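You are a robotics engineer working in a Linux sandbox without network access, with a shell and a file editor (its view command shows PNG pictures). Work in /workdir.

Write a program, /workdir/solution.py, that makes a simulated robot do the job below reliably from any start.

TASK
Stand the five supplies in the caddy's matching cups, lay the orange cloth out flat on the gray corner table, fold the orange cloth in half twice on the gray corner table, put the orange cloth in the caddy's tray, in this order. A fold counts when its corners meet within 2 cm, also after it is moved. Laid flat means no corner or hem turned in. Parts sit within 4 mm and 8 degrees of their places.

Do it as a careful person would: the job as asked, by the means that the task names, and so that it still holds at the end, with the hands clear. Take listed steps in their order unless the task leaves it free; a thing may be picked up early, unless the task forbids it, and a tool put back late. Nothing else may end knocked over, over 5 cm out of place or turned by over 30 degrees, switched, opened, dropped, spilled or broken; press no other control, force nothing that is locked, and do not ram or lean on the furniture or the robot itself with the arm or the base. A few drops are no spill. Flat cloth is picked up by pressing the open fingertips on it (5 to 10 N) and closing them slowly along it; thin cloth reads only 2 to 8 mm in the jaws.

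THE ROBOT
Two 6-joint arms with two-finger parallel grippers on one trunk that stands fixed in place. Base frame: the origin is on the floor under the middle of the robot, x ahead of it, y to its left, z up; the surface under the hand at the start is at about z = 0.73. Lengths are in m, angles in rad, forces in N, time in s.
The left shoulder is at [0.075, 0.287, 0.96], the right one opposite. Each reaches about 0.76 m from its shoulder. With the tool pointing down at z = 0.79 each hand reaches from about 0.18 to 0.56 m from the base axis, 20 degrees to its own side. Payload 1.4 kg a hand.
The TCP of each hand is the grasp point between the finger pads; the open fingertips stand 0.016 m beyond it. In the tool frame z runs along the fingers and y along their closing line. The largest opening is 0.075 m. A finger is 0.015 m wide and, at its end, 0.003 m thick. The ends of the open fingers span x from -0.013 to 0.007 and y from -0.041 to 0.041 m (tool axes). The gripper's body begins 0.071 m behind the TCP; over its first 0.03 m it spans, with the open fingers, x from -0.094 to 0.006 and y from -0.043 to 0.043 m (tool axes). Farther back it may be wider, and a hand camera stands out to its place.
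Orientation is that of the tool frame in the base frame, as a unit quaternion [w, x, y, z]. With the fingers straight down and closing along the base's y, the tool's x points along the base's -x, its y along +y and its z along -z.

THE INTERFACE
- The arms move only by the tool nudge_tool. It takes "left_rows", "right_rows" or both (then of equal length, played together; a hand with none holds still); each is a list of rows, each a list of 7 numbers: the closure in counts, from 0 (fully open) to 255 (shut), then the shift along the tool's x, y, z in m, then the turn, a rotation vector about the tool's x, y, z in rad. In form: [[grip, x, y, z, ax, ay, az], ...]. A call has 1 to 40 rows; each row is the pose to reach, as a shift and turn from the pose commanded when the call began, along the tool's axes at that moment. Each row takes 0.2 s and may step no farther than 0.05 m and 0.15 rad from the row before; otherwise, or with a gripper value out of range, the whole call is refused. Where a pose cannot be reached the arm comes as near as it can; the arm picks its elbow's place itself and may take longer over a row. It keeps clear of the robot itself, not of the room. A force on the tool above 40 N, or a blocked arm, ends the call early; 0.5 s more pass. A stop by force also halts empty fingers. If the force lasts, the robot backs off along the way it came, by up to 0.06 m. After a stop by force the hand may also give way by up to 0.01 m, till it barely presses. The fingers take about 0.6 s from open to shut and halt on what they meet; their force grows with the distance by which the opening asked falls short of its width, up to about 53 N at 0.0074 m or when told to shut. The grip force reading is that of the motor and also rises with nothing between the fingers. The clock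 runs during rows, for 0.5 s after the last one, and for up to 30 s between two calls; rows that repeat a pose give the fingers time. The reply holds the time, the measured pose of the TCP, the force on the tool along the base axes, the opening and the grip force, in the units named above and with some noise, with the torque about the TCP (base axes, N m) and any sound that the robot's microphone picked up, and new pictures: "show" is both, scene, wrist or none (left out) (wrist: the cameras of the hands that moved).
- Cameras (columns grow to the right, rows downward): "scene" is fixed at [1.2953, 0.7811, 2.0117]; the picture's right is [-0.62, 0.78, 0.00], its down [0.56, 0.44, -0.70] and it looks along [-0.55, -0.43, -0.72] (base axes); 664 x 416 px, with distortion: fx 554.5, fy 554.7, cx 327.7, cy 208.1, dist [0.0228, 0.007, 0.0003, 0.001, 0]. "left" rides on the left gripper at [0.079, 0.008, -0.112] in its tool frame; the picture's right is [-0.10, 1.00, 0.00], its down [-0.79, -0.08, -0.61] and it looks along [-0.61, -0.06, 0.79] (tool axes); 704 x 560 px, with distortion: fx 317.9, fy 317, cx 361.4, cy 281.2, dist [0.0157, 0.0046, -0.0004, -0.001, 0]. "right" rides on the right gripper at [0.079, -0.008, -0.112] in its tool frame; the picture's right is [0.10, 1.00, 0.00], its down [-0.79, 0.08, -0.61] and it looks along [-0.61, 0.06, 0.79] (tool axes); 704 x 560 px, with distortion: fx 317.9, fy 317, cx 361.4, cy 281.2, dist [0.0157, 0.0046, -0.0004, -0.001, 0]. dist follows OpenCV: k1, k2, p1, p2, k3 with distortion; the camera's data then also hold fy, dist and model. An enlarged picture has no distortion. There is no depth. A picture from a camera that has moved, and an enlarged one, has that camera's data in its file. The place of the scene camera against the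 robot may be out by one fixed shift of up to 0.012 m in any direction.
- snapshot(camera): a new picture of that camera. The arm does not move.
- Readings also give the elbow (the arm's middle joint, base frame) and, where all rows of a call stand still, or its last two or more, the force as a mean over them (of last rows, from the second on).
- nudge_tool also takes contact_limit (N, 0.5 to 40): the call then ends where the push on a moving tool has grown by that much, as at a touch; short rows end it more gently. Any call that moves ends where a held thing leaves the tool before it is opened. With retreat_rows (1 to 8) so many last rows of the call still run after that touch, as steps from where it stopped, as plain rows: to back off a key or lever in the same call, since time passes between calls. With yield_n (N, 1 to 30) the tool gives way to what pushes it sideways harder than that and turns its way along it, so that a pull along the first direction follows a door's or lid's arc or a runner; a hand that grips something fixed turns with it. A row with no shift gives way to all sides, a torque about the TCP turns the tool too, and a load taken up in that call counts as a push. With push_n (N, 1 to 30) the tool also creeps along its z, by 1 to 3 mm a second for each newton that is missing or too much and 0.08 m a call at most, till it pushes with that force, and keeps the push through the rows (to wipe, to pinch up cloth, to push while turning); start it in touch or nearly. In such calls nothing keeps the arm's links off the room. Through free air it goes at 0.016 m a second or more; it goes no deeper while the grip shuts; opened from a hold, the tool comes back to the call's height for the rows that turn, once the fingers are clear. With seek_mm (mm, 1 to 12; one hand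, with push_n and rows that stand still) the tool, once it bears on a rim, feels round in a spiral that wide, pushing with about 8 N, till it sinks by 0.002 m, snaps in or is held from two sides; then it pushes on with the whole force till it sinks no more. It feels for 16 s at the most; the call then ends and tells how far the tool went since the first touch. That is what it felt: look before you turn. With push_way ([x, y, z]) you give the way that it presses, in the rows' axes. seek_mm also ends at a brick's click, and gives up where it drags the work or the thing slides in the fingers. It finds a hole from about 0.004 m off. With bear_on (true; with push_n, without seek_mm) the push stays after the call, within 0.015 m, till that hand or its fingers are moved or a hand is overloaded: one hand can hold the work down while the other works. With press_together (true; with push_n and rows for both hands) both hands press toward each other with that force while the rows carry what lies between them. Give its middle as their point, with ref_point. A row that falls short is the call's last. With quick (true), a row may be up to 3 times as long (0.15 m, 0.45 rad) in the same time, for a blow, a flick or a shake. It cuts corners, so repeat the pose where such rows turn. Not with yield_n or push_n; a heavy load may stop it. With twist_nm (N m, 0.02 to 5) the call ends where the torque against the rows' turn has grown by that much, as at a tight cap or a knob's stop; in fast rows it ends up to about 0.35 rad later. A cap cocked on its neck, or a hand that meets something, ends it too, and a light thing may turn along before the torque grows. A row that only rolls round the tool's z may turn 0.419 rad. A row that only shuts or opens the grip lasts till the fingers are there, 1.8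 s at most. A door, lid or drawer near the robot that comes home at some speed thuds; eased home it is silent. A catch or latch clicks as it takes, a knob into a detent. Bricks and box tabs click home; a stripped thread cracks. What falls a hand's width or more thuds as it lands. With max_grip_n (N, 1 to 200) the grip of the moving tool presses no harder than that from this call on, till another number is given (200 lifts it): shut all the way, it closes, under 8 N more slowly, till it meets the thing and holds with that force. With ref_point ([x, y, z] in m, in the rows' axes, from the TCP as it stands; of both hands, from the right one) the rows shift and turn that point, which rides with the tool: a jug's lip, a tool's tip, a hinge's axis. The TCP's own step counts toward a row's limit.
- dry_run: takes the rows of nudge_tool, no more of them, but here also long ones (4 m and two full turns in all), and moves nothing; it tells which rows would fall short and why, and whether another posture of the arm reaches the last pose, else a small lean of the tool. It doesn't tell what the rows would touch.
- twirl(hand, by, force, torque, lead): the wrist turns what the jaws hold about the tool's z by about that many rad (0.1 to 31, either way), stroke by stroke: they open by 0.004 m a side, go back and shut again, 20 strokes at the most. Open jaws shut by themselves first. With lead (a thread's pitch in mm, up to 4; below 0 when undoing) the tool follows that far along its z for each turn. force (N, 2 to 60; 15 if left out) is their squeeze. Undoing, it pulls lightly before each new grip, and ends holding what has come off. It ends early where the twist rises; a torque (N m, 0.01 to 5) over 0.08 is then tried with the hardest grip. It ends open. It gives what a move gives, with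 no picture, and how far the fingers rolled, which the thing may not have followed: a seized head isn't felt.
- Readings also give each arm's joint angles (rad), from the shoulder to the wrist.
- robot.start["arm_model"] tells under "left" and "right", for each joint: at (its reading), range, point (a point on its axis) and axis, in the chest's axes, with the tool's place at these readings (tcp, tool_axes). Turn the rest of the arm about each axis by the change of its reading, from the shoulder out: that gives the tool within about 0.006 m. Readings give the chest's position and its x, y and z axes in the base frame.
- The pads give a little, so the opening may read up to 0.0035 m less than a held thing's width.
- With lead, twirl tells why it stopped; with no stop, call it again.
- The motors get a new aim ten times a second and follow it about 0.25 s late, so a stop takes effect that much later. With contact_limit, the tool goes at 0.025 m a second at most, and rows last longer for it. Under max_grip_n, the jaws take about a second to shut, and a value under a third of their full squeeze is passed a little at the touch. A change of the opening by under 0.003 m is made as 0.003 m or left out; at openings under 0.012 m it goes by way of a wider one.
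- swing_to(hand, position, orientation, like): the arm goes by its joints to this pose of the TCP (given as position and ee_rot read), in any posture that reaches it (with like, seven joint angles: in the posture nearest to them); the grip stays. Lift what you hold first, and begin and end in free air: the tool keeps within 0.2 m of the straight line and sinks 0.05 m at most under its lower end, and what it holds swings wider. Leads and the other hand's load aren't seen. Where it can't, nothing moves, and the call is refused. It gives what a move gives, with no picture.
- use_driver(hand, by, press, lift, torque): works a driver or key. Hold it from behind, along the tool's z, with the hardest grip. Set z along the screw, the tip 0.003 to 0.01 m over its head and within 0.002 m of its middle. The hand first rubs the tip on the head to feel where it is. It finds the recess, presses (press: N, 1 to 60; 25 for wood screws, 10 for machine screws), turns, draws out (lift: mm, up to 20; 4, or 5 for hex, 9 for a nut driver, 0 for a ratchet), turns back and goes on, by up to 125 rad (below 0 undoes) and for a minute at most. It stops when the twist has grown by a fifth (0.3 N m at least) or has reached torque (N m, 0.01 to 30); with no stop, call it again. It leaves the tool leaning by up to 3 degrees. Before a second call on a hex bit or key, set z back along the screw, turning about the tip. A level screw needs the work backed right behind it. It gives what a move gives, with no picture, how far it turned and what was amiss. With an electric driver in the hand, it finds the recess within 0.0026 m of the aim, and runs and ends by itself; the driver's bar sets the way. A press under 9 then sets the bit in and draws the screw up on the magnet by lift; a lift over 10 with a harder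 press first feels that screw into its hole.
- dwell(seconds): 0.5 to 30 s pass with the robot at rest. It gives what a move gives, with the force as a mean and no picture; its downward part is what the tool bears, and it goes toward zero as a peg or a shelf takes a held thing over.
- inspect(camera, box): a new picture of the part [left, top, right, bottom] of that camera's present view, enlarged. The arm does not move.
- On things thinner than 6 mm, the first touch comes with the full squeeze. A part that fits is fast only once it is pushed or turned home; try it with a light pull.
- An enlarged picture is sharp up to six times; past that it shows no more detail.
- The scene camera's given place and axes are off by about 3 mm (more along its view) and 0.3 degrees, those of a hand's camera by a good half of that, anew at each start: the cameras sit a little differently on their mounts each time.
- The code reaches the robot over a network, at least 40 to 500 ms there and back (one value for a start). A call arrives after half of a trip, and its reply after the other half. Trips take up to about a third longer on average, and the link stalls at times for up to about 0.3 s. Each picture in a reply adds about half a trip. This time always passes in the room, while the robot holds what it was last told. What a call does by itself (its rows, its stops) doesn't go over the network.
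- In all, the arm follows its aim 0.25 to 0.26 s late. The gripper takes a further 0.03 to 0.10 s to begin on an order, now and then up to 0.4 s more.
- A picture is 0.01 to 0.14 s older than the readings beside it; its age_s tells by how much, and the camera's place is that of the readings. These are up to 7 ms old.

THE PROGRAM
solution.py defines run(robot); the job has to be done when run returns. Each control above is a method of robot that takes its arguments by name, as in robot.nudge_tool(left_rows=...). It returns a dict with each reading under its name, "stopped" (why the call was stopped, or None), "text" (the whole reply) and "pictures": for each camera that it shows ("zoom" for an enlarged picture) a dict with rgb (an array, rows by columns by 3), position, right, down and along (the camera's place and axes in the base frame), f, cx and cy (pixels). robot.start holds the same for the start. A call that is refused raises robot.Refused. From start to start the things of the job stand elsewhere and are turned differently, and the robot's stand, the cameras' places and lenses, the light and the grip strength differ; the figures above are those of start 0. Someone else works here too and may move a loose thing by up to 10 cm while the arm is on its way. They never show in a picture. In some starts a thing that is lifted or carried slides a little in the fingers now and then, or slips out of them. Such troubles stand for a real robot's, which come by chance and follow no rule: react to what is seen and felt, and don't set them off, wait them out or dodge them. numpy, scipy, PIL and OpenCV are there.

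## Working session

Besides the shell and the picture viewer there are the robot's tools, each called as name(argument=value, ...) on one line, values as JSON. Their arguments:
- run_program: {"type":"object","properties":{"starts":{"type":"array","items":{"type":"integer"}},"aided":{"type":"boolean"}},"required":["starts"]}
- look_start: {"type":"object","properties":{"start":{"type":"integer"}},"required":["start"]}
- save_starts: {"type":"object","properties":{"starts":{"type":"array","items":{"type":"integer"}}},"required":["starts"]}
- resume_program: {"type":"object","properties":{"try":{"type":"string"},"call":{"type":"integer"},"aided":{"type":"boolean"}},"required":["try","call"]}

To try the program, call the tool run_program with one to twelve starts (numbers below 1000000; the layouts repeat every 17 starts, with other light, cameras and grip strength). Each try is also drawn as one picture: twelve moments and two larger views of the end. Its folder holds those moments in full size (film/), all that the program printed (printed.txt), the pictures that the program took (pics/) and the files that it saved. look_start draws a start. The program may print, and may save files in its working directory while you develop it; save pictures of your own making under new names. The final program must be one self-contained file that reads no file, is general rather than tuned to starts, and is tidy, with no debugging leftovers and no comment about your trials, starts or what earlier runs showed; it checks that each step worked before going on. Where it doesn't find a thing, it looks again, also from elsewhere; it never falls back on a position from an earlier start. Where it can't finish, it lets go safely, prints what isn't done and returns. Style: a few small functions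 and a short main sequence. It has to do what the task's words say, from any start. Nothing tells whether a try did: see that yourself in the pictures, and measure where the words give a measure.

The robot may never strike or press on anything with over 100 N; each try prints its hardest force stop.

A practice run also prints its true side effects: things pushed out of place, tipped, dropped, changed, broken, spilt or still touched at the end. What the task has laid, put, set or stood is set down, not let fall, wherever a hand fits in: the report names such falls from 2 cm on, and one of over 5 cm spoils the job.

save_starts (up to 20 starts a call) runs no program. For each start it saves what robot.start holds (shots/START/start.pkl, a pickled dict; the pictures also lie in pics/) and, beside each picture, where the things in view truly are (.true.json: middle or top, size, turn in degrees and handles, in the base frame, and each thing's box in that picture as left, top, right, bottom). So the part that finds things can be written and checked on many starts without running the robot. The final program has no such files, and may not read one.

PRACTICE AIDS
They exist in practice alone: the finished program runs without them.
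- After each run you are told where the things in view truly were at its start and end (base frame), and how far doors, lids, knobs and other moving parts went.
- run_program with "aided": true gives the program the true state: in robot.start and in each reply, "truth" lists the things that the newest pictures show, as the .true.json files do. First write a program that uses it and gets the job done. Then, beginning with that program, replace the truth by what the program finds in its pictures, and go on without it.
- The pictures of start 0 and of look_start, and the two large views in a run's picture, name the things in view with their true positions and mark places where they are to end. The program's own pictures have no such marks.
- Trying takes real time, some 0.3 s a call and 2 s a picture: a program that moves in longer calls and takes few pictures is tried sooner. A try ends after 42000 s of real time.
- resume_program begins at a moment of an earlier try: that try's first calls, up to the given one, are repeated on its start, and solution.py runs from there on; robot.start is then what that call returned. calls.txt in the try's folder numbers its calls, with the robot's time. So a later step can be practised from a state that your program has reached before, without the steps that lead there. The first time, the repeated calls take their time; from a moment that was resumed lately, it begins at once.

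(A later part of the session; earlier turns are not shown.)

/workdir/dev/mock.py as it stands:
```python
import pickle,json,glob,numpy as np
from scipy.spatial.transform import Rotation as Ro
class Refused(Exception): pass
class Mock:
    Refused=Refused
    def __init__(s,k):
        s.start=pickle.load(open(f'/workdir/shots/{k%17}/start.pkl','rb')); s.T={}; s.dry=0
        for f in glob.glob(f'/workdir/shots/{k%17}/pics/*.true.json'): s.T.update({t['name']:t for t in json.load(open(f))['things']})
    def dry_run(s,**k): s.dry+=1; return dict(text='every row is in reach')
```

```bash
cd /workdir; cat dev/base20.py; echo ------; cat dev/exp18.py; echo ------; cat dev/exp19.py; echo -----; cat dev/dbg.py; echo -----; cat dev/sup.py; echo ----; cat dev/bld.sh dev/mk.sh
```

```text
def from_above(rig,arm,point,heading):
    visit(rig,arm,(look_at(point,heading,tilt,.27,.25) for tilt in(.05,.2,.35,.5,.65))); return rig.look(arm)
def jaws(heading,elev,roll): return hand_axes(heading,np.pi/2-elev)@turn(roll*UP)
def blade(point,axes,opening,height):
    return level(point,TABLE+height)-axes@[-.004,-np.sign(axes[2,1])*(opening/2+.003)*min(1,3*abs(axes[2,1])),FINGERTIP],axes
def nip(pose): return pose[0]+pose[1]@[-.004,0,FINGERTIP]
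def fits(room,arm,pose,gap=.003):
    x,_,z=pose[0]+pose[1]@CAMERA
    return (x>.205 or z>.89) and room.gap(pose)>gap and arm.reaches(pose,.06)
def flat_pose(room,arm,point,height,heading,roll,opening=0,elev=D(42)):
    opts=sorted(itertools.product(np.arange(-8,9)*.08,np.arange(-2,8)*.06,(1,.9,.8,.65)),key=lambda o:abs(o[0])+1.2*abs(o[1])+2*(1-o[2]))
    for sw,el,less in opts:
        pose=blade(point,jaws(heading+sw,elev+el,roll*less),opening,height)
        if fits(room,arm,pose): DBG['got']=[round(np.degrees(v)) for v in(heading+sw,elev+el,roll*less)]; return pose
    log('no flat pose',mm(point),mm(height),round(np.degrees(heading)),round(np.degrees(roll))); raise Failed('flat')
def mv(rig,stops,**k):
    st=rig.move({a:[s[i] for s in stops] for i,a in enumerate((rig.right,rig.left)) if stops[0][i] is not None},**k)
    if st: log('MOVE',st[:90])
def near_corner(rig,i,name,c):
    C=corners(rig,name,c,.13); P=C[[np.linalg.norm((p-c)[:2])<.05 for p in C]]; return P if len(P) else level(c,TABLE)[None]
class Edge:
    """left hand gathers the near left corner, right hand clamps the near right corner flat"""
    def __init__(s,rig,cloth,inset=(.018,.02),lift=.095,depth=.013,entry=.048,truth=True):
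        s.rig=rig; R,L=rig.right,rig.left; C=cloth.corners; ex=unit(C[1]-C[0]+C[2]-C[3]); ey=np.cross(UP,ex); H=heading_of(ex); s.room=room=Room(rig,.03); s.H=H
        L.opening=0; e=corner_in(from_above(rig,L,C[3],H-D(50)),C[3],unit(ey-ex)); log(' left corner',e is not None and mm((e-C[3])[:2])); e=C[3] if e is None else e
        g=Grip(rig,(L,),[e+depth*(ex-ey)],H-D(60)); g.styles=[(0,.75)]; g.approach(); spot=g.spots[0]; s.axes=ax=g.axes[0]
        L.opening=.056; mv(rig,[(None,tip_at(spot,ax,h)) for h in(.035,.016)],step=.02); rig.settle({L:tip_at(spot,ax,.012)},.0025,4); mv(rig,[(None,tip_at(spot,ax,0))],step=.004)
        rig.press([L],9); rig.set_fingers([L],0,1,max_grip_n=25); rig.press([L],-9); rig.set_fingers([L],0,2,max_grip_n=200); spot=fingertip(L.pose); log(' gather',m1(L.width),mm((spot-g.spots[0])[:2]))
        a=level(C[0],TABLE); A0=near_corner(rig,0,'corner',a) if truth else a[None]
        R.opening=.06; at=lambda x,y,h,hd,w:flat_pose(room,R,a+x*ex+y*ey,h,H+D(hd),-np.pi/2,w)
        up=tip_at(spot-.012*ey,ax,lift); rig.move({R:R.route(at(-.06,entry-.02,.05,25,.06),TABLE+.17)},step=.04); rig.look(R)
        mv(rig,[(None,tip_at(spot,ax,.03)),(None,up)],step=.012); rig.settle({R:at(-.055,entry-.02,.008,25,.06)},.003,3); rig.look(R); A=near_corner(rig,0,'lifted',a); log(' lifted',DBG['got'],'moved',mm(A.mean(0)-A0.mean(0)))
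        mv(rig,[(at(inset[0],entry,.003,25,.06),None)],step=.012); rig.look(R); corners(rig,'entered',a,.13)
        mv(rig,[(at(inset[0],entry-.008,.003,30,.06),tip_at(spot,ax,.07)),(at(inset[0],inset[1]+.012,.003,40,.06),tip_at(spot+.003*ey,ax,.035))],step=.01); A=near_corner(rig,0,'lowered',a); log(' lowered moved',mm(A.mean(0)-A0.mean(0))); rig.look(R)
        if truth: a=a+level(A.mean(0)-A0.mean(0),0)
        mv(rig,[(at(*inset,.003,60,.06),None)],step=.008); rig.play({R:R.readings_for([at(*inset,.003,60,w) for w in(.05,.04,.03,.02)])},.02)
        rig.settle({R:at(*inset,.003,60,.02)},.003,2); rig.look(R); corners(rig,'traced',a,.09)
        rig.set_fingers([R],0,4); p,axs=R.pose; mv(rig,[((p+.02*UP,axs),None)],step=.01); rig.look(R); A=near_corner(rig,0,'clamped',a)
        s.held=(A-nip(R.pose))@R.pose[1]; log(' clamped',DBG['got'],m1(R.width),'in hand',mm(s.held)); s.inset=inset
        s.r=a+inset[0]*ex+inset[1]*ey; s.l=level(spot,TABLE); s.gap=(s.l-s.r)@turn(H*UP)+[0,.002,0]; log(' span',mm(s.gap))
    def left_pose(s,point,height,yaw,pitch):
        L=s.rig.left; Z=turn(yaw*UP); ax=turn((yaw-s.H)*UP)@s.axes
        for less,sw in sorted(itertools.product(np.arange(1,-.01,-.05),(0,-.15,.15,-.3,.3,-.45,-.6,.45)),key=lambda o:1-o[0]+abs(o[1])):
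            pose=tip_at(point,L.leaned(tip_at(point,turn(sw*UP)@turn(less*pitch*Z[:,1])@ax,height))[1],height)
            if fits(s.room,L,pose): DBG['gl']=round(np.degrees(turn_of(pose[1]@ax.T)@Z[:,1])); return pose
        log('no left pose',mm(point),mm(height)); raise Failed('left')
    def both(s,point,height,yaw,heading,roll,pitch,sign=1):
        return flat_pose(s.room,s.rig.right,point,height,yaw+D(heading),D(roll)),s.left_pose(point+turn(yaw*UP)@(s.gap*[sign,1,0]),height+.003,yaw,D(pitch))
    def draw_out(s,way_out,rise=.004):
        rig=s.rig; R=rig.right; p,ax=R.pose; n=ax[:,1]*np.sign(ax[2,1])
        R.opening=.016; mv(rig,[((p+.007*n,ax),None)]*3); rig.look(R); p=R.pose[0]
        mv(rig,[((p+.02*way_out+rise*.3*UP,ax),None),((p+.036*way_out+rise*UP,ax),None)],step=.006); mv(rig,[(R.leaned((p+.045*way_out+.07*UP,ax)),None)],step=.02)
    def left_out(s,slip):
        rig=s.rig; L=rig.left; p,ax=L.pose; rig.set_fingers([L],.014,3)
        if np.any(slip): mv(rig,[(None,L.leaned((p+slip+.002*UP,ax)))],step=.005)
        rig.set_fingers([L],.03,2); p,ax=L.pose; mv(rig,[(None,L.leaned((p-.03*ax[:,2]+up*UP,ax))) for up in(.003,.06)],step=.015)
    def flip(s,short=0):
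        rig=s.rig; R=rig.right; X=lambda x:np.array([x,s.r[1],TABLE]); at=lambda p,z,t:s.both(p,z,0,60+40*t,-90+180*t,65*t,1-2*t)
        mv(rig,[at(s.r,.08,.2),at(X(.29),.13,.3),at(X(.26),.15,.42),at(X(.26),.15,.42),at(X(.30),.135,.6)],step=.02)
        def target(name):
            C=corners(rig,name,X(.4),.15); B=C[np.argsort(-norm(C-nip(R.pose)))[:2]] if name=='apex' else C[s.B]
            if name=='apex': s.B=np.argsort(-norm(C-nip(R.pose)))[:2]; s.A=np.argsort(-norm(C-nip(R.pose)))[2:]
            b=B.mean(0); [rig.look(a) for a in rig.arms]; return b,level(b,TABLE)+[-.8*s.inset[0]-short,.8*s.inset[1],0]
        b0,end=target('apex'); mv(rig,[at(end-[.1,0,0],.105,.8),at(end-[.05,0,0],.06,1)],step=.015); b,end=target('near')
        mv(rig,[at(end-[.013,0,0],.025,1)],step=.015); rig.settle(dict(zip((R,rig.left),at(end,.012,1))),.003,3); mv(rig,[at(end,.008,1)],step=.005)
        C=corners(rig,'down',b,.1); log('down',DBG['got'],DBG['gl'],'B',mm(b[:2]),'tip',mm(nip(R.pose)-level(b,TABLE)),'A',[mm(C[i]-b) for i in s.A],'B',[mm((C[i]-b)[:2]) for i in s.B]); rig.look(R)
        s.left_out(np.array([.025,0,0])); C=corners(rig,'leftout',b,.13); log(' B moved',mm((C[s.B].mean(0)-b)[:2])); s.draw_out(-way(heading_of(R.pose[1][:,2]))); park(rig,*rig.arms)
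        C=corners(rig,'left',b,.1); log('left A-B',mm(C[s.A].mean(0)-C[s.B].mean(0)),'B moved',mm((C[s.B].mean(0)-b)[:2])); return b+[-.07,.07,0]
    def lay(s,end,yaw,floor,run_up=0,length=.135,name=''):
        rig=s.rig; R=rig.right; back=way(yaw); hang=length+.03+8*floor; start=end+(length+run_up)*back
        at=lambda p,z,y,t:s.both(p,z,y,65+15*t,-88+75*t,35*t)
        mv(rig,[at(s.r,hang/2,s.H,.5),at(s.r,hang,s.H,1)]+[at(s.r+t*(start-s.r),hang,s.H+t*(yaw-s.H),1) for t in(.25,.5,.75,1,1)],step=.025); C=corners(rig,'hang',start+.08*UP,.16); log(' hang',[mm(c-nip(R.pose)) for c in C[[0,3,1,2]]])
        mv(rig,[at(end+t*length*back,floor+.012+t*(length-.024),yaw,r) for t,r in((1,1),(.57,.7),(.14,.2),(0,0))],step=.015); rig.settle(dict(zip((R,rig.left),at(end,floor+.005,yaw,0))),.004,1); log(' laid',DBG['got'])
        show(rig,name+'held',end+turn(yaw*UP)@[.06,.06,0])
    def let_go(s): s.left_out(0); s.draw_out(-way(heading_of(s.rig.right.pose[1][:,2])),.012); park(s.rig,*s.rig.arms)
def strip_right(rig,x=.495):
    y0=np.clip(caddy_left(rig)+.085,.09,.155); cloth=see_cloth(rig,[.35,y0+.135]); goal=np.array([x,y0+.107,TABLE]); cloth=turned(rig,cloth,goal,np.pi/2)
    if cloth.sides[0]<.2: raise Failed('not turned')
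    cloth=place_cloth(rig,cloth,goal,0,.025,'slid'); park(rig,rig.left); show_cloth(rig,cloth,'strip'); return cloth
def resumed(robot):
    import base64
    d=pickle.loads(base64.b64decode(STATE)); r=robot.start; DBG['r']=r; robot.start=dict(r,arm_model=d['arm_model']); robot.start.pop('pictures',None)
    rig=Rig(robot); rig.state[:]=d['state']; rig.cov=d['cov']
    for s in rig.supplies: s.done=True
    for a in rig.arms: a.opening=a.width
    return rig
------
D=np.radians
KINDS=dict(t18=(45,.013,.013,.055),t26=(45,.018,.018,.072),side=(0,.014,.017,.046),loop=(60,.015,.015,.056))
def ends(rig,cloth,kinds,tilt,force=8):
    C=cloth.corners; ex=unit(C[1]-C[0]+C[2]-C[3]); ey=np.cross(UP,ex); K=[KINDS[k] for k in kinds]
    at=lambda c,i:c+K[i][1]*ex+(1-2*i)*K[i][2]*ey
    h=Grip(rig,(rig.right,rig.left),[at(C[0],0),at(C[3],1)],heading_of(ey)); h.styles=[((1-2*i)*D(K[i][0])-np.pi/2,tilt) for i in(0,1)]; h.stretch=-.002; h.approach(); note=[]
    for i,(arm,c) in enumerate(zip(h.arms,(C[0],C[3]))):
        e=corner_in(rig.look(arm),c,-unit(ex+(1-2*i)*ey)); note.append(e is not None and mm((e-c)[:2]))
        if e is not None: h.spots[i]=at(e,i)
    log(' seen',*note); h.pinch([k[3] for k in K],force,0,.03); h.K=K; return h
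def easy(h,i,point,height,turning):
    arm=h.arms[i]
    for less in np.arange(1,-.01,-.05):
        pose=arm.leaned(tip_at(point,turning(less)@h.axes[i],height)); pose=tip_at(point,pose[1],height); x,_,z=pose[0]+pose[1]@CAMERA
        if arm.reaches(pose,.08) and h.room.gap(pose)>.004 and (x>.205 or z>.89): return pose,less
    log('no pose',i,mm(point),mm(height)); raise Failed('flip')
def flip(rig,h,hem,style,release):
    A,B=((0,3),(1,2)) if hem==0 else((1,2),(0,3))
    C=corners(rig,'up',h.spots[hem],.12); f=fingertip(h.arms[hem].pose); order=np.argsort(C[:,0]); A,B=sorted(order[:2]),sorted(order[2:]); log('up',[mm(C[i]-f) for i in A],m1([a.width for a in h.arms])); [rig.look(a) for a in h.arms]
    def rot(i,t):
        kind,angle=style[i]
        if kind=='y': return lambda less:turn([0,t*less*D(angle),0])
        return lambda less:turn(t*less*D(angle+45-h.K[i][0])*(1-2*i)*UP)@turn(t*.15*h.axes[i][:,1])
    half=(h.span/2-.002)*way(np.pi/2); mid=np.mean(h.spots,0); got=[]
    def at(m,z,t):
        r=[easy(h,i,m+(2*i-1)*half,z,rot(i,t)) for i in(0,1)]; got[:]=[round(float(x[1]),2) for x in r]; return [x[0] for x in r]
    X=lambda x:np.array([x,mid[1],TABLE])
    h.move([at(X(mid[0]),.08,.2),at(X(.28),.13,.3),at(X(.255),.15,.45),at(X(.255),.15,.45),at(X(.30),.135,.6)],step=.02)
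    C=corners(rig,'apex',X(.36),.17); b=C[B].mean(0); log('apex B',mm(b[:2]),mm((C[B[0]]-C[B[1]])[:2])); [rig.look(a) for a in h.arms]
    end=level(b,TABLE)+[-h.K[hem][1],(1-2*hem)*h.K[hem][2],0]-(2*hem-1)*half; z=(.006,.012)[release>0]
    h.move([at(end-[.095,0,0],.105,.85),at(end-[.045,0,0],.06,1),at(end-[.012,0,0],.025,1)],step=.015); rig.settle(dict(zip(h.arms,at(end,z+.004,1))),.003,3); h.move([at(end,z,1)],step=.005)
    C=corners(rig,'down',b,.1); log('down',got,'tip',mm(fingertip(h.arms[hem].pose)-level(b,TABLE)),'A',[mm(C[i]-b) for i in A],'B',[mm((C[i]-b)[:2]) for i in B]); [rig.look(a) for a in h.arms]
    now=[a.pose for a in h.arms]
    if release:
        rig.set_fingers(h.arms,.013,3); h.move([[a.leaned((p+[release,0,.003],ax)) for a,(p,ax) in zip(h.arms,now)]],step=.005); rig.set_fingers(h.arms,.03,2)
    else: rig.set_fingers(h.arms,.03,4)
    h.move([[a.leaned((a.pose[0]-.03*a.pose[1][:,2]+up*UP,a.pose[1])) for a in h.arms] for up in(0,.06)],step=.015); h.move([[a.leaned((a.pose[0]+[0,.04*k,.08],hand_axes(-k*1.2,.5))) for a,k in zip(h.arms,(-1,1))]],step=.04); park(rig,*h.arms)
    C=corners(rig,'left',b,.1); log('left A',[mm(C[i]-b) for i in A],'B',[mm((C[i]-b)[:2]) for i in B]); return end-[.06,0,0]
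def run_cloth(robot,k):
    rig=begin(robot); name=['Y','Yr','S','P','Y','Yr','S','P','N','Y','S','P'][k]; t=('t18','t26')[k//4%2]; hem=int(name!='Yr'); op=(.04,.036)[k%2]
    kinds,tilt,style,release=dict(Y=((t,t),.75,(('z',90),('z',90)),0),Yr=((t,t),.75,(('z',90),('z',90)),0),S=((t,'side'),.75,(('y',55),('y',75)),.035),P=((t,t),.75,(('y',60),('y',65)),.035),N=((t,t),.75,(('y',0),('y',0)),.035))[name]; log(name,t,'op',op); kinds=[x if i==hem else 'loop' for i,x in enumerate(kinds)]
    cloth,y0=to_strip(rig,.485,2*hem-1,op); h=ends(rig,cloth,kinds,tilt); c=flip(rig,h,hem,style,release); show(rig,'fold2',c)
    cloth=see_cloth(rig,c); show_cloth(rig,cloth,'packet'); goal=np.array([.42,y0+.077,TABLE]); s=1-2*hem
    cloth=turned(rig,cloth,goal+[0,.15,0],s*np.pi/2); y=cloth.yaw; cloth=turned(rig,cloth,goal,s*np.pi/2); log('yaws',round(np.degrees(y)),round(np.degrees(cloth.yaw))); park(rig,rig.left); show(rig,'turned',goal,turn(np.pi*UP))
    h=ends(rig,cloth,('t26','loop')[::2*hem-1],.75,10); i=1-hem; C=corners(rig,'up4',h.spots[i],.1); log('up4',[mm(C[j]-fingertip(h.arms[i].pose)) for j in(0,3,1,2)]); [rig.look(a) for a in h.arms]
    o,a=rig.caddy; h.lay(o+a@[0,-.035-.05,0],heading_of(-a[:,0]),-a[:,1],0,FLOOR,.135); h.let_go(0,.025); show(rig,'tray',o+a@[0,-.035,0])
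def run(robot):
    DBG['cap']=420
    try: run_cloth(robot,START//17)
    except (TimeUp,Failed) as e: print('ended',repr(e))
------
def from_above(rig,arm,point,heading):
    visit(rig,arm,(look_at(point,heading,tilt,.27,.25) for tilt in(.05,.2,.35,.5,.65))); return rig.look(arm)
def ends(rig,cloth,hem,depth,opening,force=8):
    C=cloth.corners; ex=unit(C[1]-C[0]+C[2]-C[3]); ey=np.cross(UP,ex); K=[(45,depth,opening) if i==hem else (55,.016,.056) for i in(0,1)]; spots=[]; note=[]; T=corners(rig,'before',C[3*hem],.1)
    for i,(arm,c) in enumerate(zip((rig.right,rig.left),(C[0],C[3]))):
        arm.opening=0; s=1-2*i; e=corner_in(from_above(rig,arm,c,heading_of(ex)+s*D(45)),c,-unit(ex+s*ey)); note.append(e is not None and mm((e-c)[:2])); e=c if e is None else e; spots.append(e+K[i][1]*(ex+s*ey))
        if i==hem: note.append([mm((t-e)[:2]) for t in T[[0,3,1,2]] if norm(t-e)<.08])
        rig.move({arm:[arm.leaned(tip_at(c-[0,.07*s,0],hand_axes(heading_of(ex)+s*D(55),.7),.16))]})
    h=Grip(rig,(rig.right,rig.left),spots,heading_of(ey)); h.styles=[((1-2*i)*D(K[i][0])-np.pi/2,.75) for i in(0,1)]; h.stretch=-.001; h.approach()
    log(' seen',*note); h.pinch([k[2] for k in K],force,((1-hem,),(hem,))); h.depth=depth; return h
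def flip(rig,h,short,release):
    A,B=[1,2],[0,3]; C=corners(rig,'up',h.spots[1],.12); f=fingertip(rig.left.pose); log('up',[mm(C[i]-f) for i in A],m1([a.width for a in h.arms]),'span',mm(h.span)); [rig.look(a) for a in h.arms]
    mid=np.mean(h.spots,0); at=lambda m,z,t:h.pitched(m,z,(t*D(60),t*D(65))); X=lambda x:np.array([x,mid[1],TABLE]); h.onward=way(0)
    h.move([at(X(mid[0]),.08,.2),at(X(.28),.13,.3),at(X(.255),.15,.45),at(X(.255),.15,.45),at(X(.30),.135,.6)],step=.02)
    def target(name):
        C=corners(rig,name,X(.4),.15); b=C[B].mean(0); [rig.look(a) for a in h.arms]; return b,level(b,TABLE)-[h.depth+short,h.depth+h.span/2+h.stretch,0]
    b0,end=target('apex'); h.move([at(end-[.1,0,0],.105,.85),at(end-[.05,0,0],.06,1)],step=.015); b,end=target('near')
    h.move([at(end-[.013,0,0],.025,1)],step=.015); rig.settle(dict(zip(h.arms,at(end,.016,1))),.003,3); h.move([at(end,.012,1)],step=.005)
    C=corners(rig,'down',b,.1); log('down',h.got,'B',mm(b[:2]),mm((b-b0)[:2]),'tip',mm(fingertip(rig.left.pose)-level(b,TABLE)),'A',[mm(C[i]-b) for i in A],'B',[mm((C[i]-b)[:2]) for i in B]); [rig.look(a) for a in h.arms]
    h.let_go(*release); C=corners(rig,'left',b,.1); log('left A-B',mm(C[A].mean(0)-C[B].mean(0)),'B moved',mm((C[B].mean(0)-b)[:2])); return end-[.05,0,0]
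def run_cloth(robot,k):
    rig=begin(robot); inset=(.019,.024)[k%2]; roll,slip=((.65,(.013,.025)),(.65,(.02,0)),(.35,(.016,.025)))[k//4]
    depth,op=((.016,.06),(.021,.066))[k//2%2]; short,release=((.008,(.013,.035)),(0,(.02,.025)),(.004,(.016,.022)))[k%3]; deep=(.021,.027)[k//3%2]
    log('inset',mm(inset),'roll',roll,mm(slip),'| depth',mm(depth),'short',mm(short),mm(release),'| deep',mm(deep))
    cloth,y0=to_strip(rig,.485,inset,roll,slip); h=ends(rig,cloth,1,depth,op); c=flip(rig,h,short,release); show(rig,'fold2',c)
    cloth=see_cloth(rig,c); show_cloth(rig,cloth,'packet'); goal=np.array([.42,y0+.077,TABLE])
    cloth=turned(rig,cloth,goal+[0,.15,0],-np.pi/2); cloth=turned(rig,cloth,goal,-np.pi/2); park(rig,rig.left)
    h=ends(rig,cloth,0,deep,.075,10); C=corners(rig,'up4',h.spots[0],.1); log('up4',[mm(C[j]-fingertip(rig.right.pose)) for j in(0,3,1,2)],'span',mm(h.span)); [rig.look(a) for a in h.arms]
    o,a=rig.caddy; h.lay(o+a@[0,-.035-.045,0],heading_of(-a[:,0]),-a[:,1],0,FLOOR,.13); h.let_go(.025,0); show(rig,'tray',o+a@[0,-.035,0])
def run(robot):
    DBG['cap']=450
    try: run_cloth(robot,START//17)
    except (TimeUp,Failed) as e: print('ended',repr(e))
-----

# ---- dev helpers
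import os,pickle,time
np.set_printoptions(suppress=True,precision=3,linewidth=200)
START=int(os.getcwd().split('start')[-1]) if 'start' in os.getcwd() else 0
DBG=dict(n=0)
def tr(r,name): return next((t for t in r.get('truth',[]) if t['name']==name),None)
def zoom(rig,c,rad,name):
    robot=rig.robot
    if 's' not in DBG: DBG['s']=robot.start['pictures']['scene'] if 'scene' in robot.start.get('pictures',{}) else robot.snapshot(camera='scene')['pictures']['scene']
    p=DBG['s']; d=np.array(c)-p['position']; z=d@p['along']; u=np.array([p['f']*(d@p['right'])/z+p['cx'],p['f']*(d@p['down'])/z+p['cy']]); w=rad*p['f']/z
    H,W=p['rgb'].shape[:2]; u=np.clip(u,[w*1.3,w*.82],[W-1-w*1.3,H-1-w*.82])
    r=robot.inspect(camera='scene',box=[int(b) for b in(u[0]-w*1.3,u[1]-w*.82,u[0]+w*1.3,u[1]+w*.82)])
    DBG['n']+=1; cv2.imwrite('z%02d_%s.jpg'%(DBG['n'],name),r['pictures']['zoom']['rgb'][...,::-1]); return r
def keep(view,name):
    DBG['n']+=1; cv2.imwrite('z%02d_%s.jpg'%(DBG['n'],name),view.rgb[...,::-1])
def gaps(r):
    t=tr(r,'orange cloth')
    if not t: return None
    C=np.array(t['own_corners']); return [int(1e3*norm(C[i]-C[j])) for i,j in((0,1),(2,3),(1,2),(0,3),(0,2),(1,3))]
_call=Rig.play
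def _logged(self,tracks,opening=None,**k):
    r=_call(self,tracks,opening,**k); k.update({a.side+'_rows':t for a,t in tracks.items()}); DBG['c']=DBG.get('c',0)+1; DBG['r']=r
    opts={a:(len(b) if a.endswith('rows') else np.round(b,2).tolist() if isinstance(b,list) else b) for a,b in k.items()}
    extra={a:b for a,b in r.items() if not a.startswith(('left','right','chest','stopped in')) and a not in('t','text','truth','pictures','stopped')}
    with open('trace.txt','a') as f:
        print(DBG['c'],r['t'],opts,*[f"| {a.side[0]} {a.pose[0]} q{a.q.round(2)} w{a.width} F{r[a.side+'_wrist_force']}" for a in self.arms if a.side+'_rows' in k],[l for l in r['text'].split('\n') if not l.startswith(('left_','right_','chest','t:','truth')) and 'png' not in l and 'joints allow' not in l and l] or '',file=f)
    #with open('texts.txt','a') as f: print(DBG['c'],[l for l in r['text'].split('\n') if not l.startswith(('left_','right_','chest','t:','truth'))],'\n',file=f)
    if r['t']>DBG.get('cap',400): raise TimeUp()
    return r
class TimeUp(Exception): pass
Rig.play=_logged
def dump(view,tag,**k):
    d={a:b for a,b in view.__dict__.items() if a not in('maps','free','whole','rgb','arm')}
    with open('views.pkl','ab') as f: pickle.dump(dict(tag=tag,t=DBG['r']['t'],view=d|dict(arm=view.arm.__dict__),jpg=cv2.imencode('.jpg',view.rgb,[cv2.IMWRITE_JPEG_QUALITY,95])[1],whole=cv2.imencode('.png',view.whole)[1],truth=DBG['r'].get('truth'),**k),f)
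NAMES=dict(white='alcohol bottle',purple='glue stick',yellow='grease jar',red='needle tube',blue='oil bottle')
mm=lambda v:np.round(np.array(v)*1e3).astype(int).tolist()
m1=lambda v:np.round(np.array(v)*1e3,1).tolist()
def log(*a):
    with open('log.txt','a') as f: print('%.0f'%DBG['r']['t'],*[str(x).replace(', ',',') for x in a],file=f)
def wrap(name,show,owner=None):
    f=getattr(owner,name) if owner else globals()[name]
    def g(*a,**k):
        r=f(*a,**k); log(name,show(r,*a,**k)); return r
    setattr(owner,name,g) if owner else globals().__setitem__(name,g)
_look=Rig.look
def _l(self,arm):
    v=_look(self,arm); DBG['v']=v; DBG.setdefault('T',{}).update({t['name']:t for t in DBG['r'].get('truth') or []})
    dump(v,'look',state=self.state.copy(),cov=self.cov.copy(),done=[s.done for s in self.supplies],arms=[dict(a.__dict__) for a in self.arms]); return v
Rig.look=_l
_allows=Rig.allows
def _a(self,paths):
    rows={arm.side+'_rows':arm.rows(arm.readings_for(poses)) for arm,poses in paths.items()}
    try: t=self.robot.dry_run(**rows)['text']
    except self.robot.Refused as e: t='fall short refused '+str(e)
    if 'fall short' in t:
        with open('dry.txt','a') as f: print(DBG['r']['t'],[(a.side,len(p),p[-1][0]) for a,p in paths.items()],t[:130].replace('\n',' '),file=f)
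    return 'fall short' not in t
Rig.allows=_a
-----

def _reg(r,rig,s,held0,**k):
    held,c=r; place=in_room(twisted(rig.right.pose,c),held); t=DBG['T'].get(s.name); k=DBG['T'].get('green caddy'); o=''
    if t and k:
        C=(level(k['centre'],TABLE),turn(np.radians(k['yaw'])*UP)); o=f"err{mm(place[:3]-s.in_cup(rig.caddy)[:3]-(t['centre']-s.in_cup(C)[:3]))} tilt {np.degrees(np.arccos(place[5])):.0f}/{t['tilt']}"
    return f"{s.colour} held{mm(held[:3])} {np.degrees(np.arctan2(-held[3],-held[5])):.0f} corr{mm(c[:3])} off{mm(place[:3]-s.half*place[3:]-s.in_cup(rig.caddy)[:3]+s.half*UP)} m{DBG['m']} {o}"
_fit=Supply.fit
def _f(self,*a): r=_fit(self,*a); DBG['m']=r[1].round(1).tolist(); return r
Supply.fit=_f
_steer=Landing.steer
def _s(self,*shifts): _steer(self,*shifts); DBG.setdefault('st',[]).append(('W' if len(shifts[0])==2 else '')+','.join(map(str,mm(self.off)))+'/%.0f'%self.arm.push)
Landing.steer=_s
wrap('aim',lambda r,l,h:(len(DBG.get('st',[])),DBG.pop('st',[0])[-1:]),Landing); wrap('enter',lambda r,l:(bool(r),' '.join(DBG.pop('st',[]))),Landing); wrap('rest',lambda r,l:' '.join(DBG.pop('st',[])),Landing)
wrap('regard',_reg); wrap('take',lambda r,rig,s,g,o:(s.colour,r is not None and mm(r[:3]),rig.right.width)); wrap('put',lambda r,rig,s,h,g,*a:(s.colour,g,bool(s.done)))
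wrap('survey',lambda r,rig,*a:[(s.colour,s.place is not None and int(s.place[5]>.9)) for s in rig.supplies if not s.done]); wrap('check_cups',lambda r,rig:[bool(s.done) for s in rig.supplies])
def begin(robot):
    rig=Rig(robot); rig.set_fingers(rig.arms,0); park(rig,*rig.arms)
    for arm in rig.arms: calibrate(rig,arm); park(rig,arm)
    return rig
def run_supplies(robot):
    rig=begin(robot)
    try: stand_supplies(rig)
    except Failed as e: print(e)
    park(rig,rig.right)
----
# usage: sh dev/bld.sh RUN_FOR_STATE EXPFILE
cd /workdir; sh dev/mk.sh; cat dev/prog.py dev/dbg.py dev/sup.py dev/base19.py dev/base20.py > solution.py; python dev/state.py $1 >> solution.py; cat $2 >> solution.py; python dev/lint.py solution.py
#!/bin/bash
cd /workdir; cat src/[a-z]_*.py > dev/prog.py
```

```bash
cd /workdir; cat src/c_plan.py | head -60; echo -----; cat dev/sim.py; echo -----; cat dev/x9.py; echo -----; cat dev/x10.py; ls runs | tail -45; cat dev/base18.py | head -80
```

```text
# ---------------------------------------------------------------- planning the grips

def in_hand(pose, place):
    return np.r_[(place[:3] - pose[0]) @ pose[1], place[3:] @ pose[1]]


def in_room(pose, held):
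    return np.r_[pose[0] + pose[1] @ held[:3], pose[1] @ held[3:]]


def holding(place, held, spin):
    """The hand's pose when a supply that sits at `held` in the tool frame is at `place`, spun so far about its axis."""
    axes = body_axes(place) @ turn(spin * UP) @ frame_of(held[3:], [0, 1, 0]).T
    return place[:3] - axes @ held[:3], axes


def holdings(place, held):
    """The ways to hold it there: all round if it stands, else from above."""
    if place[5] > .9:
        return [holding(place, held, spin) for spin in np.arange(24) * np.pi / 12]
    return [min((holding(place, held, spin) for spin in (0, np.pi)), key=lambda pose: pose[1][2, 2])]


class Room:
    """What stands on the table, for a hand with the given opening to keep clear of."""

    def __init__(self, rig, opening, besides=None):
        (origin, axes), (x, y) = rig.caddy, PLATE
        corners = np.array([(-x, -y), (x, -y), (x, TRAY_END), (-x, TRAY_END), (-x, -y), (-x, CUP_ROW), (x, CUP_ROW)])
        walls = np.concatenate([np.linspace(corners[k], corners[k + 1], 30) for k in (0, 1, 2, 3, 5)])
        self.supplies = [s.surface(s.in_cup(rig.caddy) if s.done else s.place) for s in rig.supplies
                         if s is not besides and (s.done or s.place is not None)]
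        self.points = np.concatenate([rig.soft, origin + np.c_[walls, np.full(len(walls), RIM - .004)] @ axes.T, *self.supplies])
        self.give = .02 * (np.arange(len(self.points)) < len(rig.soft))
        parts = hand_parts(opening)
        self.faces = [np.unique(ConvexHull(part).equations.round(5), axis=0) for part in parts]
        self.corners = np.concatenate(parts[2:])

    def gap(self, pose):
        """The least gap between the hand and the table or anything on it."""
        p, axes = pose
        near = norm(self.points - p) < .25
        local = np.c_[(self.points[near] - p) @ axes, np.ones(near.sum())].T
        gaps = [((faces @ local).max(0) + self.give[near]).min(initial=1) for faces in self.faces]
        return min(*gaps, p[2] + (self.corners @ axes[2]).min() - TABLE - .008)


class Planner:
    """Chooses how the right hand takes one supply and where it sets it down, clear of everything else."""

    def __init__(self, rig, supply):
        self.rig, self.supply, self.opening = rig, supply, 2 * supply.radius + .016
        self.room, (origin, axes) = Room(rig, self.opening, supply), rig.caddy
        spots = origin + np.array([(0, -.035, 0), (-.04, -.045, 0), (.04, -.045, 0), (0, 0, 0), (0, -.07, 0)]) @ axes.T
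        self.spots = [spot for spot in spots if all(norm((other - spot)[:, :2]).min() > .06 for other in self.room.supplies)]

    def cost(self, pose):
        p, axes = pose
-----
"""Kinematic stand-in for the robot: ideal moves, flat drawing of the cloth."""
import sys,os,pickle,numpy as np,cv2; sys.path.insert(0,'/workdir/dev')
from mock import Mock
from scipy.spatial.transform import Rotation as Ro
class Sim(Mock):
    def __init__(s,k,M):
        super().__init__(k); s.M=M; s.r={a:b for a,b in s.start.items() if a!='pictures'}; s.arms={d:M.Arm(d,s.start,np.zeros(12)) for d in('left','right')}
        s.mount={d:(s.start['pictures'][d],a.reading) for d,a in s.arms.items()}; s.poly=np.array(s.T['orange cloth']['own_corners']); s.poly[:,2]=.732; s.short=[]
    def nudge_tool(s,show=None,**k):
        M=s.M; pics={}
        for d,a in s.arms.items():
            if d+'_rows' not in k: continue
            p,R=a.reading; rows=np.array(k[d+'_rows']); st=np.diff(np.r_[np.zeros((1,6)),rows[:,1:]],axis=0); assert len(rows)<=40 and M.norm(st[:,:3]).max()<.0501
            for row in rows:
                pose=p+R@row[1:4],R@M.turn(row[4:]); q=a.solve(pose,a.q,0)
                if q is None: s.short.append((d,pose[0].round(3).tolist(),round(s.r['t']))); q=a.solve(pose,None,0)
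                if q is not None: a.q=q
            a.reading=pose; x,y,z,w=Ro.from_matrix(pose[1]).as_quat(); J=np.zeros(7); J[a.JOINTS]=a.q
            s.r.update({d+'_position':pose[0],d+'_ee_rot':[w,x,y,z],d+'_joint angles':J,d+'_width':max(.002,.075*(1-row[0]/255))}); a.read(s.r)
            if show:
                c,(p0,R0)=s.mount[d]; W=lambda pose:pose[1]@R0.T; pic=dict(c,position=pose[0]+W(pose)@(c['position']-p0),**{n:W(pose)@c[n] for n in('right','down','along')}); pic.pop('dist',0)
                t=a.pose; H,Wd=c['rgb'].shape[:2]; u,v=np.meshgrid(np.arange(Wd),np.arange(H)); ray=(pic['along']+((u-c['cx'])/c['f'])[...,None]*pic['right']+((v-c['cy'])/c['f'])[...,None]*pic['down'])@(W(t)@W(pose).T).T
                e=t[0]+W(t)@(c['position']-p0); G=e+ray*((.732-e[2])/np.minimum(ray[...,2:],-.01)); sg=np.array([np.cross(b-a_,G-a_)[...,2] for a_,b in zip(s.poly,np.roll(s.poly,-1,0))])
                im=np.full((H,Wd,3),150,np.uint8); im[(sg>0).all(0)|(sg<0).all(0)]=(240,130,30); pic['rgb']=im; pics[d]=pic
        s.r['t']+=.5+.2*len(rows); return dict(s.r,stopped=None,text='',pictures=pics,truth=[])
    def snapshot(s,camera): return dict(truth=[dict(name='orange cloth',own_corners=s.poly,lies_open=1,top_z=.73)],pictures=s.start['pictures'])
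    def inspect(s,**k): return dict(truth=s.snapshot(0)['truth'],pictures=dict(zoom=dict(rgb=np.zeros((4,4,3),np.uint8))))
def setup(k):
    os.makedirs(f'/tmp/sim_start{k}',exist_ok=True); os.chdir(f'/tmp/sim_start{k}'); os.system('rm -f *'); import importlib.util as I
    sp=I.spec_from_file_location('sol','/workdir/solution.py'); M=I.module_from_spec(sp); sp.loader.exec_module(M); S=Sim(k,M); M.dump=lambda *a,**k:0
    def begin(robot):
        rig=M.Rig(robot); g=S.T['green caddy']; rig.state[:3]=*g['centre'][:2],np.radians(g['yaw']); rig.set_fingers(rig.arms,0); M.park(rig,*rig.arms); return rig
    M.begin=begin; slide=M.slide; drape=M.drape
    def t(rig,cloth,goal,yaw): slide(rig,cloth,goal,yaw); S.poly=M.level(goal,.732)+(S.poly-S.poly.mean(0))@M.turn((yaw-cloth.yaw)*M.UP).T
    def rect(r,l,v): S.poly=np.array([r,l,l+v,r+v]); S.poly[:,2]=.732
    def d(rig,cloth,*a):
        h=drape(rig,cloth,*a); mid=np.mean(h.ends,0); w=cloth.sides[1]/2; rect(mid+[-.14,-w,0],mid+[-.14,w,0],np.array([.145,0,0])); return h
    def fan(rig,name,c):
        M.log(name); o,a=rig.caddy
        return (o+a@[.065,-.095,0],M.unit(a@[1,-1,0])) if name in('tray','last') else (S.poly[0]*1,M.unit(np.array([-1.,-1,0])))
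    M.fan=fan; M.slide=t; M.drape=d; M.Rig.press=lambda *a:None
    return M,S
if __name__=='__main__':
    for k in map(int,sys.argv[1:]):
        M,S=setup(k); M.run(S); L=open('log.txt').read().split('\n')[:-1]; print(k,k%17,L[-1].split()[1],'t',round(S.r['t']),'short',S.short[:1],len(S.short),[l[4:] for l in L if 'None' in l or 'no tray' in l],flush=True)
-----
import sys; sys.path.insert(0,'/workdir/dev')
from sim import *
from scipy.optimize import linprog
from scipy.spatial import ConvexHull
def depth(A,B):
    E=np.r_[ConvexHull(A).equations,ConvexHull(B).equations]; r=linprog([0,0,0,1],A_ub=np.c_[E[:,:3],-np.ones(len(E))],b_ub=-E[:,3],bounds=[(None,None)]*4); return 2*r.x[3]
for k in map(int,sys.argv[1:]):
    M,S=setup(k); st=M.stance; G=[]; Z=.732
    def s(room,arm,point,heading,tilt,height=0.,twist=.45):
        try: return st(room,arm,point,heading,tilt,height,twist)
        except M.Failed:
            pose=M.tip_at(point,M.hand_axes(heading,tilt),height); c=pose[0]+pose[1]@M.CAMERA
            print('  fail',arm.side,M.mm(point[:2]),'h %.3f head %.0f'%(height,np.degrees(heading)),M.mm(c[[0,2]]),M.mm(room.gap(pose)),arm.reaches(M.raised(pose,.01))); raise
    M.stance=s; mv=M.Hold.move
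    def m(h,stops,**kw):
        for stop in stops:
            r=mv(h,[stop],**kw)
            if len(h.arms)==2 and h.span<.2:
                a,b=[x.shapes()[2:] for x in h.arms]; G.append((round(1e3*min(depth(p,q) for p in a for q in b)),round(S.r['t']),[round(np.degrees(M.heading_of(-x.pose[1][:,0]))) for x in h.arms],[round(float(np.arccos(-x.pose[1][2,2])),2) for x in h.arms]))
        return r
    M.Hold.move=m
    def c(rig,name,c,rad=0):
        M.DBG['top']=0; y0,y1=S.poly[:,1].min(),S.poly[:,1].max(); y=y0 if 'Yr' in open('log.txt').read() else y1
        if name=='up': return np.array([[.33,y,Z]]*4)
        if name=='apex': S.poly=np.array([[.295,y0,Z],[.45,y0,Z],[.45,y1,Z],[.295,y1,Z]])
        return np.array([[.45,y,Z]]*4)
    M.corners=c; M.run(S); L=open('log.txt').read().split('\n'); print(k,k%17,L[0],'|',L[-2].split()[1],S.short[:2],min(G),[l.split()[2] for l in L if 'down' in l],[l for l in L if 'no pose' in l])
-----
import sys; sys.path.insert(0,'/workdir/dev')
from sim import *
from scipy.optimize import linprog
from scipy.spatial import ConvexHull
def depth(A,B):
    E=np.r_[ConvexHull(A).equations,ConvexHull(B).equations]; r=linprog([0,0,0,1],A_ub=np.c_[E[:,:3],-np.ones(len(E))],b_ub=-E[:,3],bounds=[(None,None)]*4); return 2*r.x[3]
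for k in map(int,sys.argv[1:]):
    M,S=setup(k); G=[]; Z=.732; mv=M.mv; rig=M.begin(S)
    for s in rig.supplies: s.done=True
    def m(rig,stops,**kw):
        for stop in stops:
            mv(rig,[stop],**kw); a,b=[x.shapes() for x in rig.arms]; G.append((*min((round(1e3*depth(p,q)),i,j) for i,p in enumerate(a) for j,q in enumerate(b)),round(S.r["t"])))
    M.mv=m; y0=np.clip(M.caddy_left(rig)+.085,.09,.155)+.032; y1=y0+.15
    def rect(x0,x1): S.poly=np.array([[x0,y0,Z],[x1,y0,Z],[x1,y1,Z],[x0,y1,Z]])
    def c(rig,name,c,rad=0):
        M.DBG['top']=0
        if name in('apex','near','down','leftout','left'): rect(.285,.435); return np.array([S.poly[1],S.poly[1],M.nip(rig.right.pose),M.nip(rig.right.pose)])
        return S.poly[[0,0,1,1]]
    M.corners=c; rect(.345,.645)
    try:
        e=M.Edge(rig,M.see_cloth(rig,[.5,.25])); e.flip(); rect(.33,.48); e=M.Edge(rig,M.see_cloth(rig,[.4,.25])); e.lay(e.r,0,0,.0); o,a=rig.caddy
        e.lay(o+a@[.055,-.035-.057,0],M.heading_of(a[:,1]),M.FLOOR); e.let_go()
    except M.Failed as x: print(x)
    L=open('log.txt').read().split('\n'); print(k%17,S.short[:2],[g for g in G if g[0]<12],*[' '.join(l.split()[1:4]) for l in L if any(w in l for w in('down','lifted','clamped','laid','no '))])
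023_start180
023_start198
023_start36
023_start54
023_start72
023_start90
024_start0
024_start108
024_start126
024_start144
024_start162
024_start18
024_start180
024_start198
024_start36
024_start54
024_start72
024_start90
025_start0
025_start108
025_start126
025_start144
025_start162
025_start18
025_start180
025_start198
025_start36
025_start54
025_start72
025_start90
026_start0
026_start108
026_start126
026_start144
026_start162
026_start18
026_start180
026_start198
026_start36
026_start54
026_start72
026_start90
027_start144
028_start144
029_start144
def show_cloth(rig,cloth,name): log(name,'sides',mm(cloth.sides),'mid',mm(cloth.middle[:2]),'yaw %.0f'%np.degrees(cloth.yaw))
_mv=Hold.move
def _m(self,stops,**k):
    st=_mv(self,stops,**k)
    if st: log('MOVE',st[:70])
    return st
Hold.move=_m
def place_cloth(rig,cloth,goal,yaw,within,name):
    for _ in range(2):
        if norm((cloth.middle-goal)[:2])<within and abs(cloth.yaw-yaw)<.17: break
        slide(rig,cloth,goal,yaw); cloth=see_cloth(rig,goal)
    return cloth
def corners(rig,name,c,rad=.15):
    t=tr(zoom(rig,c,rad,name),'orange cloth'); DBG['C']=np.array(t['own_corners']) if t else DBG['C']; DBG['top']=t and mm(t['top_z']-TABLE); return DBG['C']
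def pairs(rig,name,c):
    C=corners(rig,name,c,.17); log(name,[mm((C[i]-C[j])[:2]) for i,j in((1,2),(0,3))],'top',DBG['top']); return C
def show(rig,name,c,R=np.eye(3)):
    C=corners(rig,name,c,.11); m=C.mean(0); m[2]=TABLE; log(name,'=%d'%(1e3*max(norm(a-b) for a in C for b in C)),[mm((C[i]-m)@R) for i in(0,3,1,2)],'top',DBG['top']); return C
class Grip(Hold):
    stretch=0
    def carrying(s,middle,heading,height):
        half=(s.span/2+s.stretch)*way(heading); return s.poses((middle-half,middle+half),heading,height,1.2)
    def pinch(s,opening,force,rest=0,lift=.04,aim=None):
        rig=s.rig; above=lambda h:[tip_at(p,ax,h+rest) for p,ax in zip(s.spots,s.axes)]
        for arm,o in zip(s.arms,np.broadcast_to(opening,len(s.arms))): arm.opening=o
        s.move([above(.03),above(.014)],step=.02); rig.settle(dict(zip(s.arms,above(.011))),.0025,4)
        if aim: aim()
        s.move([above(0)],step=.004); note=[]
        for _ in range(4):
            if force: rig.press(s.arms,force)
            note.append([round(a.push) for a in s.arms])
            if not _: note.append([mm(fingertip(a.pose)-level(p,TABLE)) for a,p in zip(s.arms,s.spots)])
            r=rig.set_fingers(s.arms,0,1,max_grip_n=25); note.append(m1([a.width for a in s.arms]))
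            if not r['stopped']:
                if force: rig.press(s.arms,-force)
                break
            note.append('STOP')
            for a in s.arms: a.opening=max(a.width-.004,0)
        rig.set_fingers(s.arms,0,2,max_grip_n=200); s.spots=[fingertip(a.pose) for a in s.arms]; s.span=norm((s.spots[0]-s.spots[-1])[:2])
        log(' pinch',*note,m1([a.width for a in s.arms]),'span',mm(s.span))
        s.room=Room(rig,.025); s.move([above(lift)],step=.012)
    def lay(s,end,heading,onward,run_up,floor,length):
        rig=s.rig; middle,start,hang=np.mean(s.spots,0),end-(length+run_up)*onward,length+.033+8*floor
        stops=[s.carrying(middle,s.heading,h) for h in(hang/2,hang)]+[s.carrying(middle+t*(start-middle),s.heading+t*(heading-s.heading),hang) for t in(.25,.5,.75,1,1)]
        down=[s.carrying(end-t*length*onward,heading,floor+.008+t*(length-.02)) for t in(1,.57,.14,0)]
        s.move(stops,step=.025); s.onward=onward
        s.move(down,step=.015); rig.settle(dict(zip(s.arms,s.carrying(end,heading,floor+.005))),.004,1); s.ends=[fingertip(a.pose) for a in s.arms]
    def let_go(s,over,opening=.025):
        s.rig.set_fingers(s.arms,opening,4); poses=[(a.pose[0]+(over or .003)*s.onward,a.pose[1]) for a in s.arms]
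        if over: s.move([[raised(p,.003) for p in poses]],step=.005)
        s.move([[a.leaned(raised(p,up)) for a,p in zip(s.arms,poses)] for up in(.006,.08)],step=.015); park(s.rig,*s.arms)
def drape(rig,cloth,op,end,over):
    C=cloth.corners; ahead=unit(C[1]-C[0]+C[2]-C[3]); v=np.cross(UP,ahead); a=(C[0]+C[1])/2; b=(C[2]+C[3])/2
    h=Grip(rig,(rig.right,rig.left),[a+.012*v,b-.012*v],heading_of(v)); h.stretch=-.0005; h.approach()
    def offs(inward=0):
        res=[]
        for i,arm in enumerate(h.arms):
            view=rig.look(arm); pair,out=((C[3],C[2]),v) if i else((C[0],C[1]),-v); e=[corner_in(view,c-k*inward*ahead,unit(out+k*ahead)) for c,k in zip(pair,(-1,1))]
            res.append(None if e[0] is None or e[1] is None else (((e[0]+e[1])/2-h.spots[i])@unit(e[1]-e[0]),norm(e[1]-e[0])))
        return res
    for i,d in enumerate(offs()): h.spots[i]=h.spots[i]+((d[0] if d else 0)-(.0015,.0045)[i])*ahead
    T0=corners(rig,'flat',cloth.middle,.2); seen=[]
    h.pinch(op,8,lift=.03,aim=lambda:seen.extend(offs())); seen+=offs(.035); T=corners(rig,'drawn',cloth.middle,.2)
    log(' centre',[d and mm(d) for d in seen],'drawn',mm((T-T0)[[1,2,0,3]]@ahead))
    h.lay(end,np.pi/2,way(0),.04,0,.147); h.let_go(over); pairs(rig,'fold1',end-[.07,0,0]); return h
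def turned(rig,cloth,goal,spin):
    slide(rig,cloth,goal,spin); return see_cloth(rig,goal)
def to_strip(rig,x,side,op=.04,over=0):
    for s in rig.supplies: s.done=True
    cloth=see_cloth(rig,[.5,.33]); y0=np.clip(caddy_left(rig)+.085,.09,.155)
    cloth=place_cloth(rig,cloth,np.array([.41,y0+.14,TABLE]),0,.035,'slid'); park(rig,rig.left)
    drape(rig,cloth,op,np.array([.42,y0+.135,TABLE]),over)
    cloth=see_cloth(rig,[.35,y0+.135]); goal=np.array([x,y0+.077,TABLE]); cloth=turned(rig,cloth,goal,-side*np.pi/2)
    if cloth.sides[0]<.2: raise Failed('not turned')
    cloth=place_cloth(rig,cloth,goal,0,.02,'slid'); park(rig,rig.left); pairs(rig,'strip',goal); return cloth,y0
```

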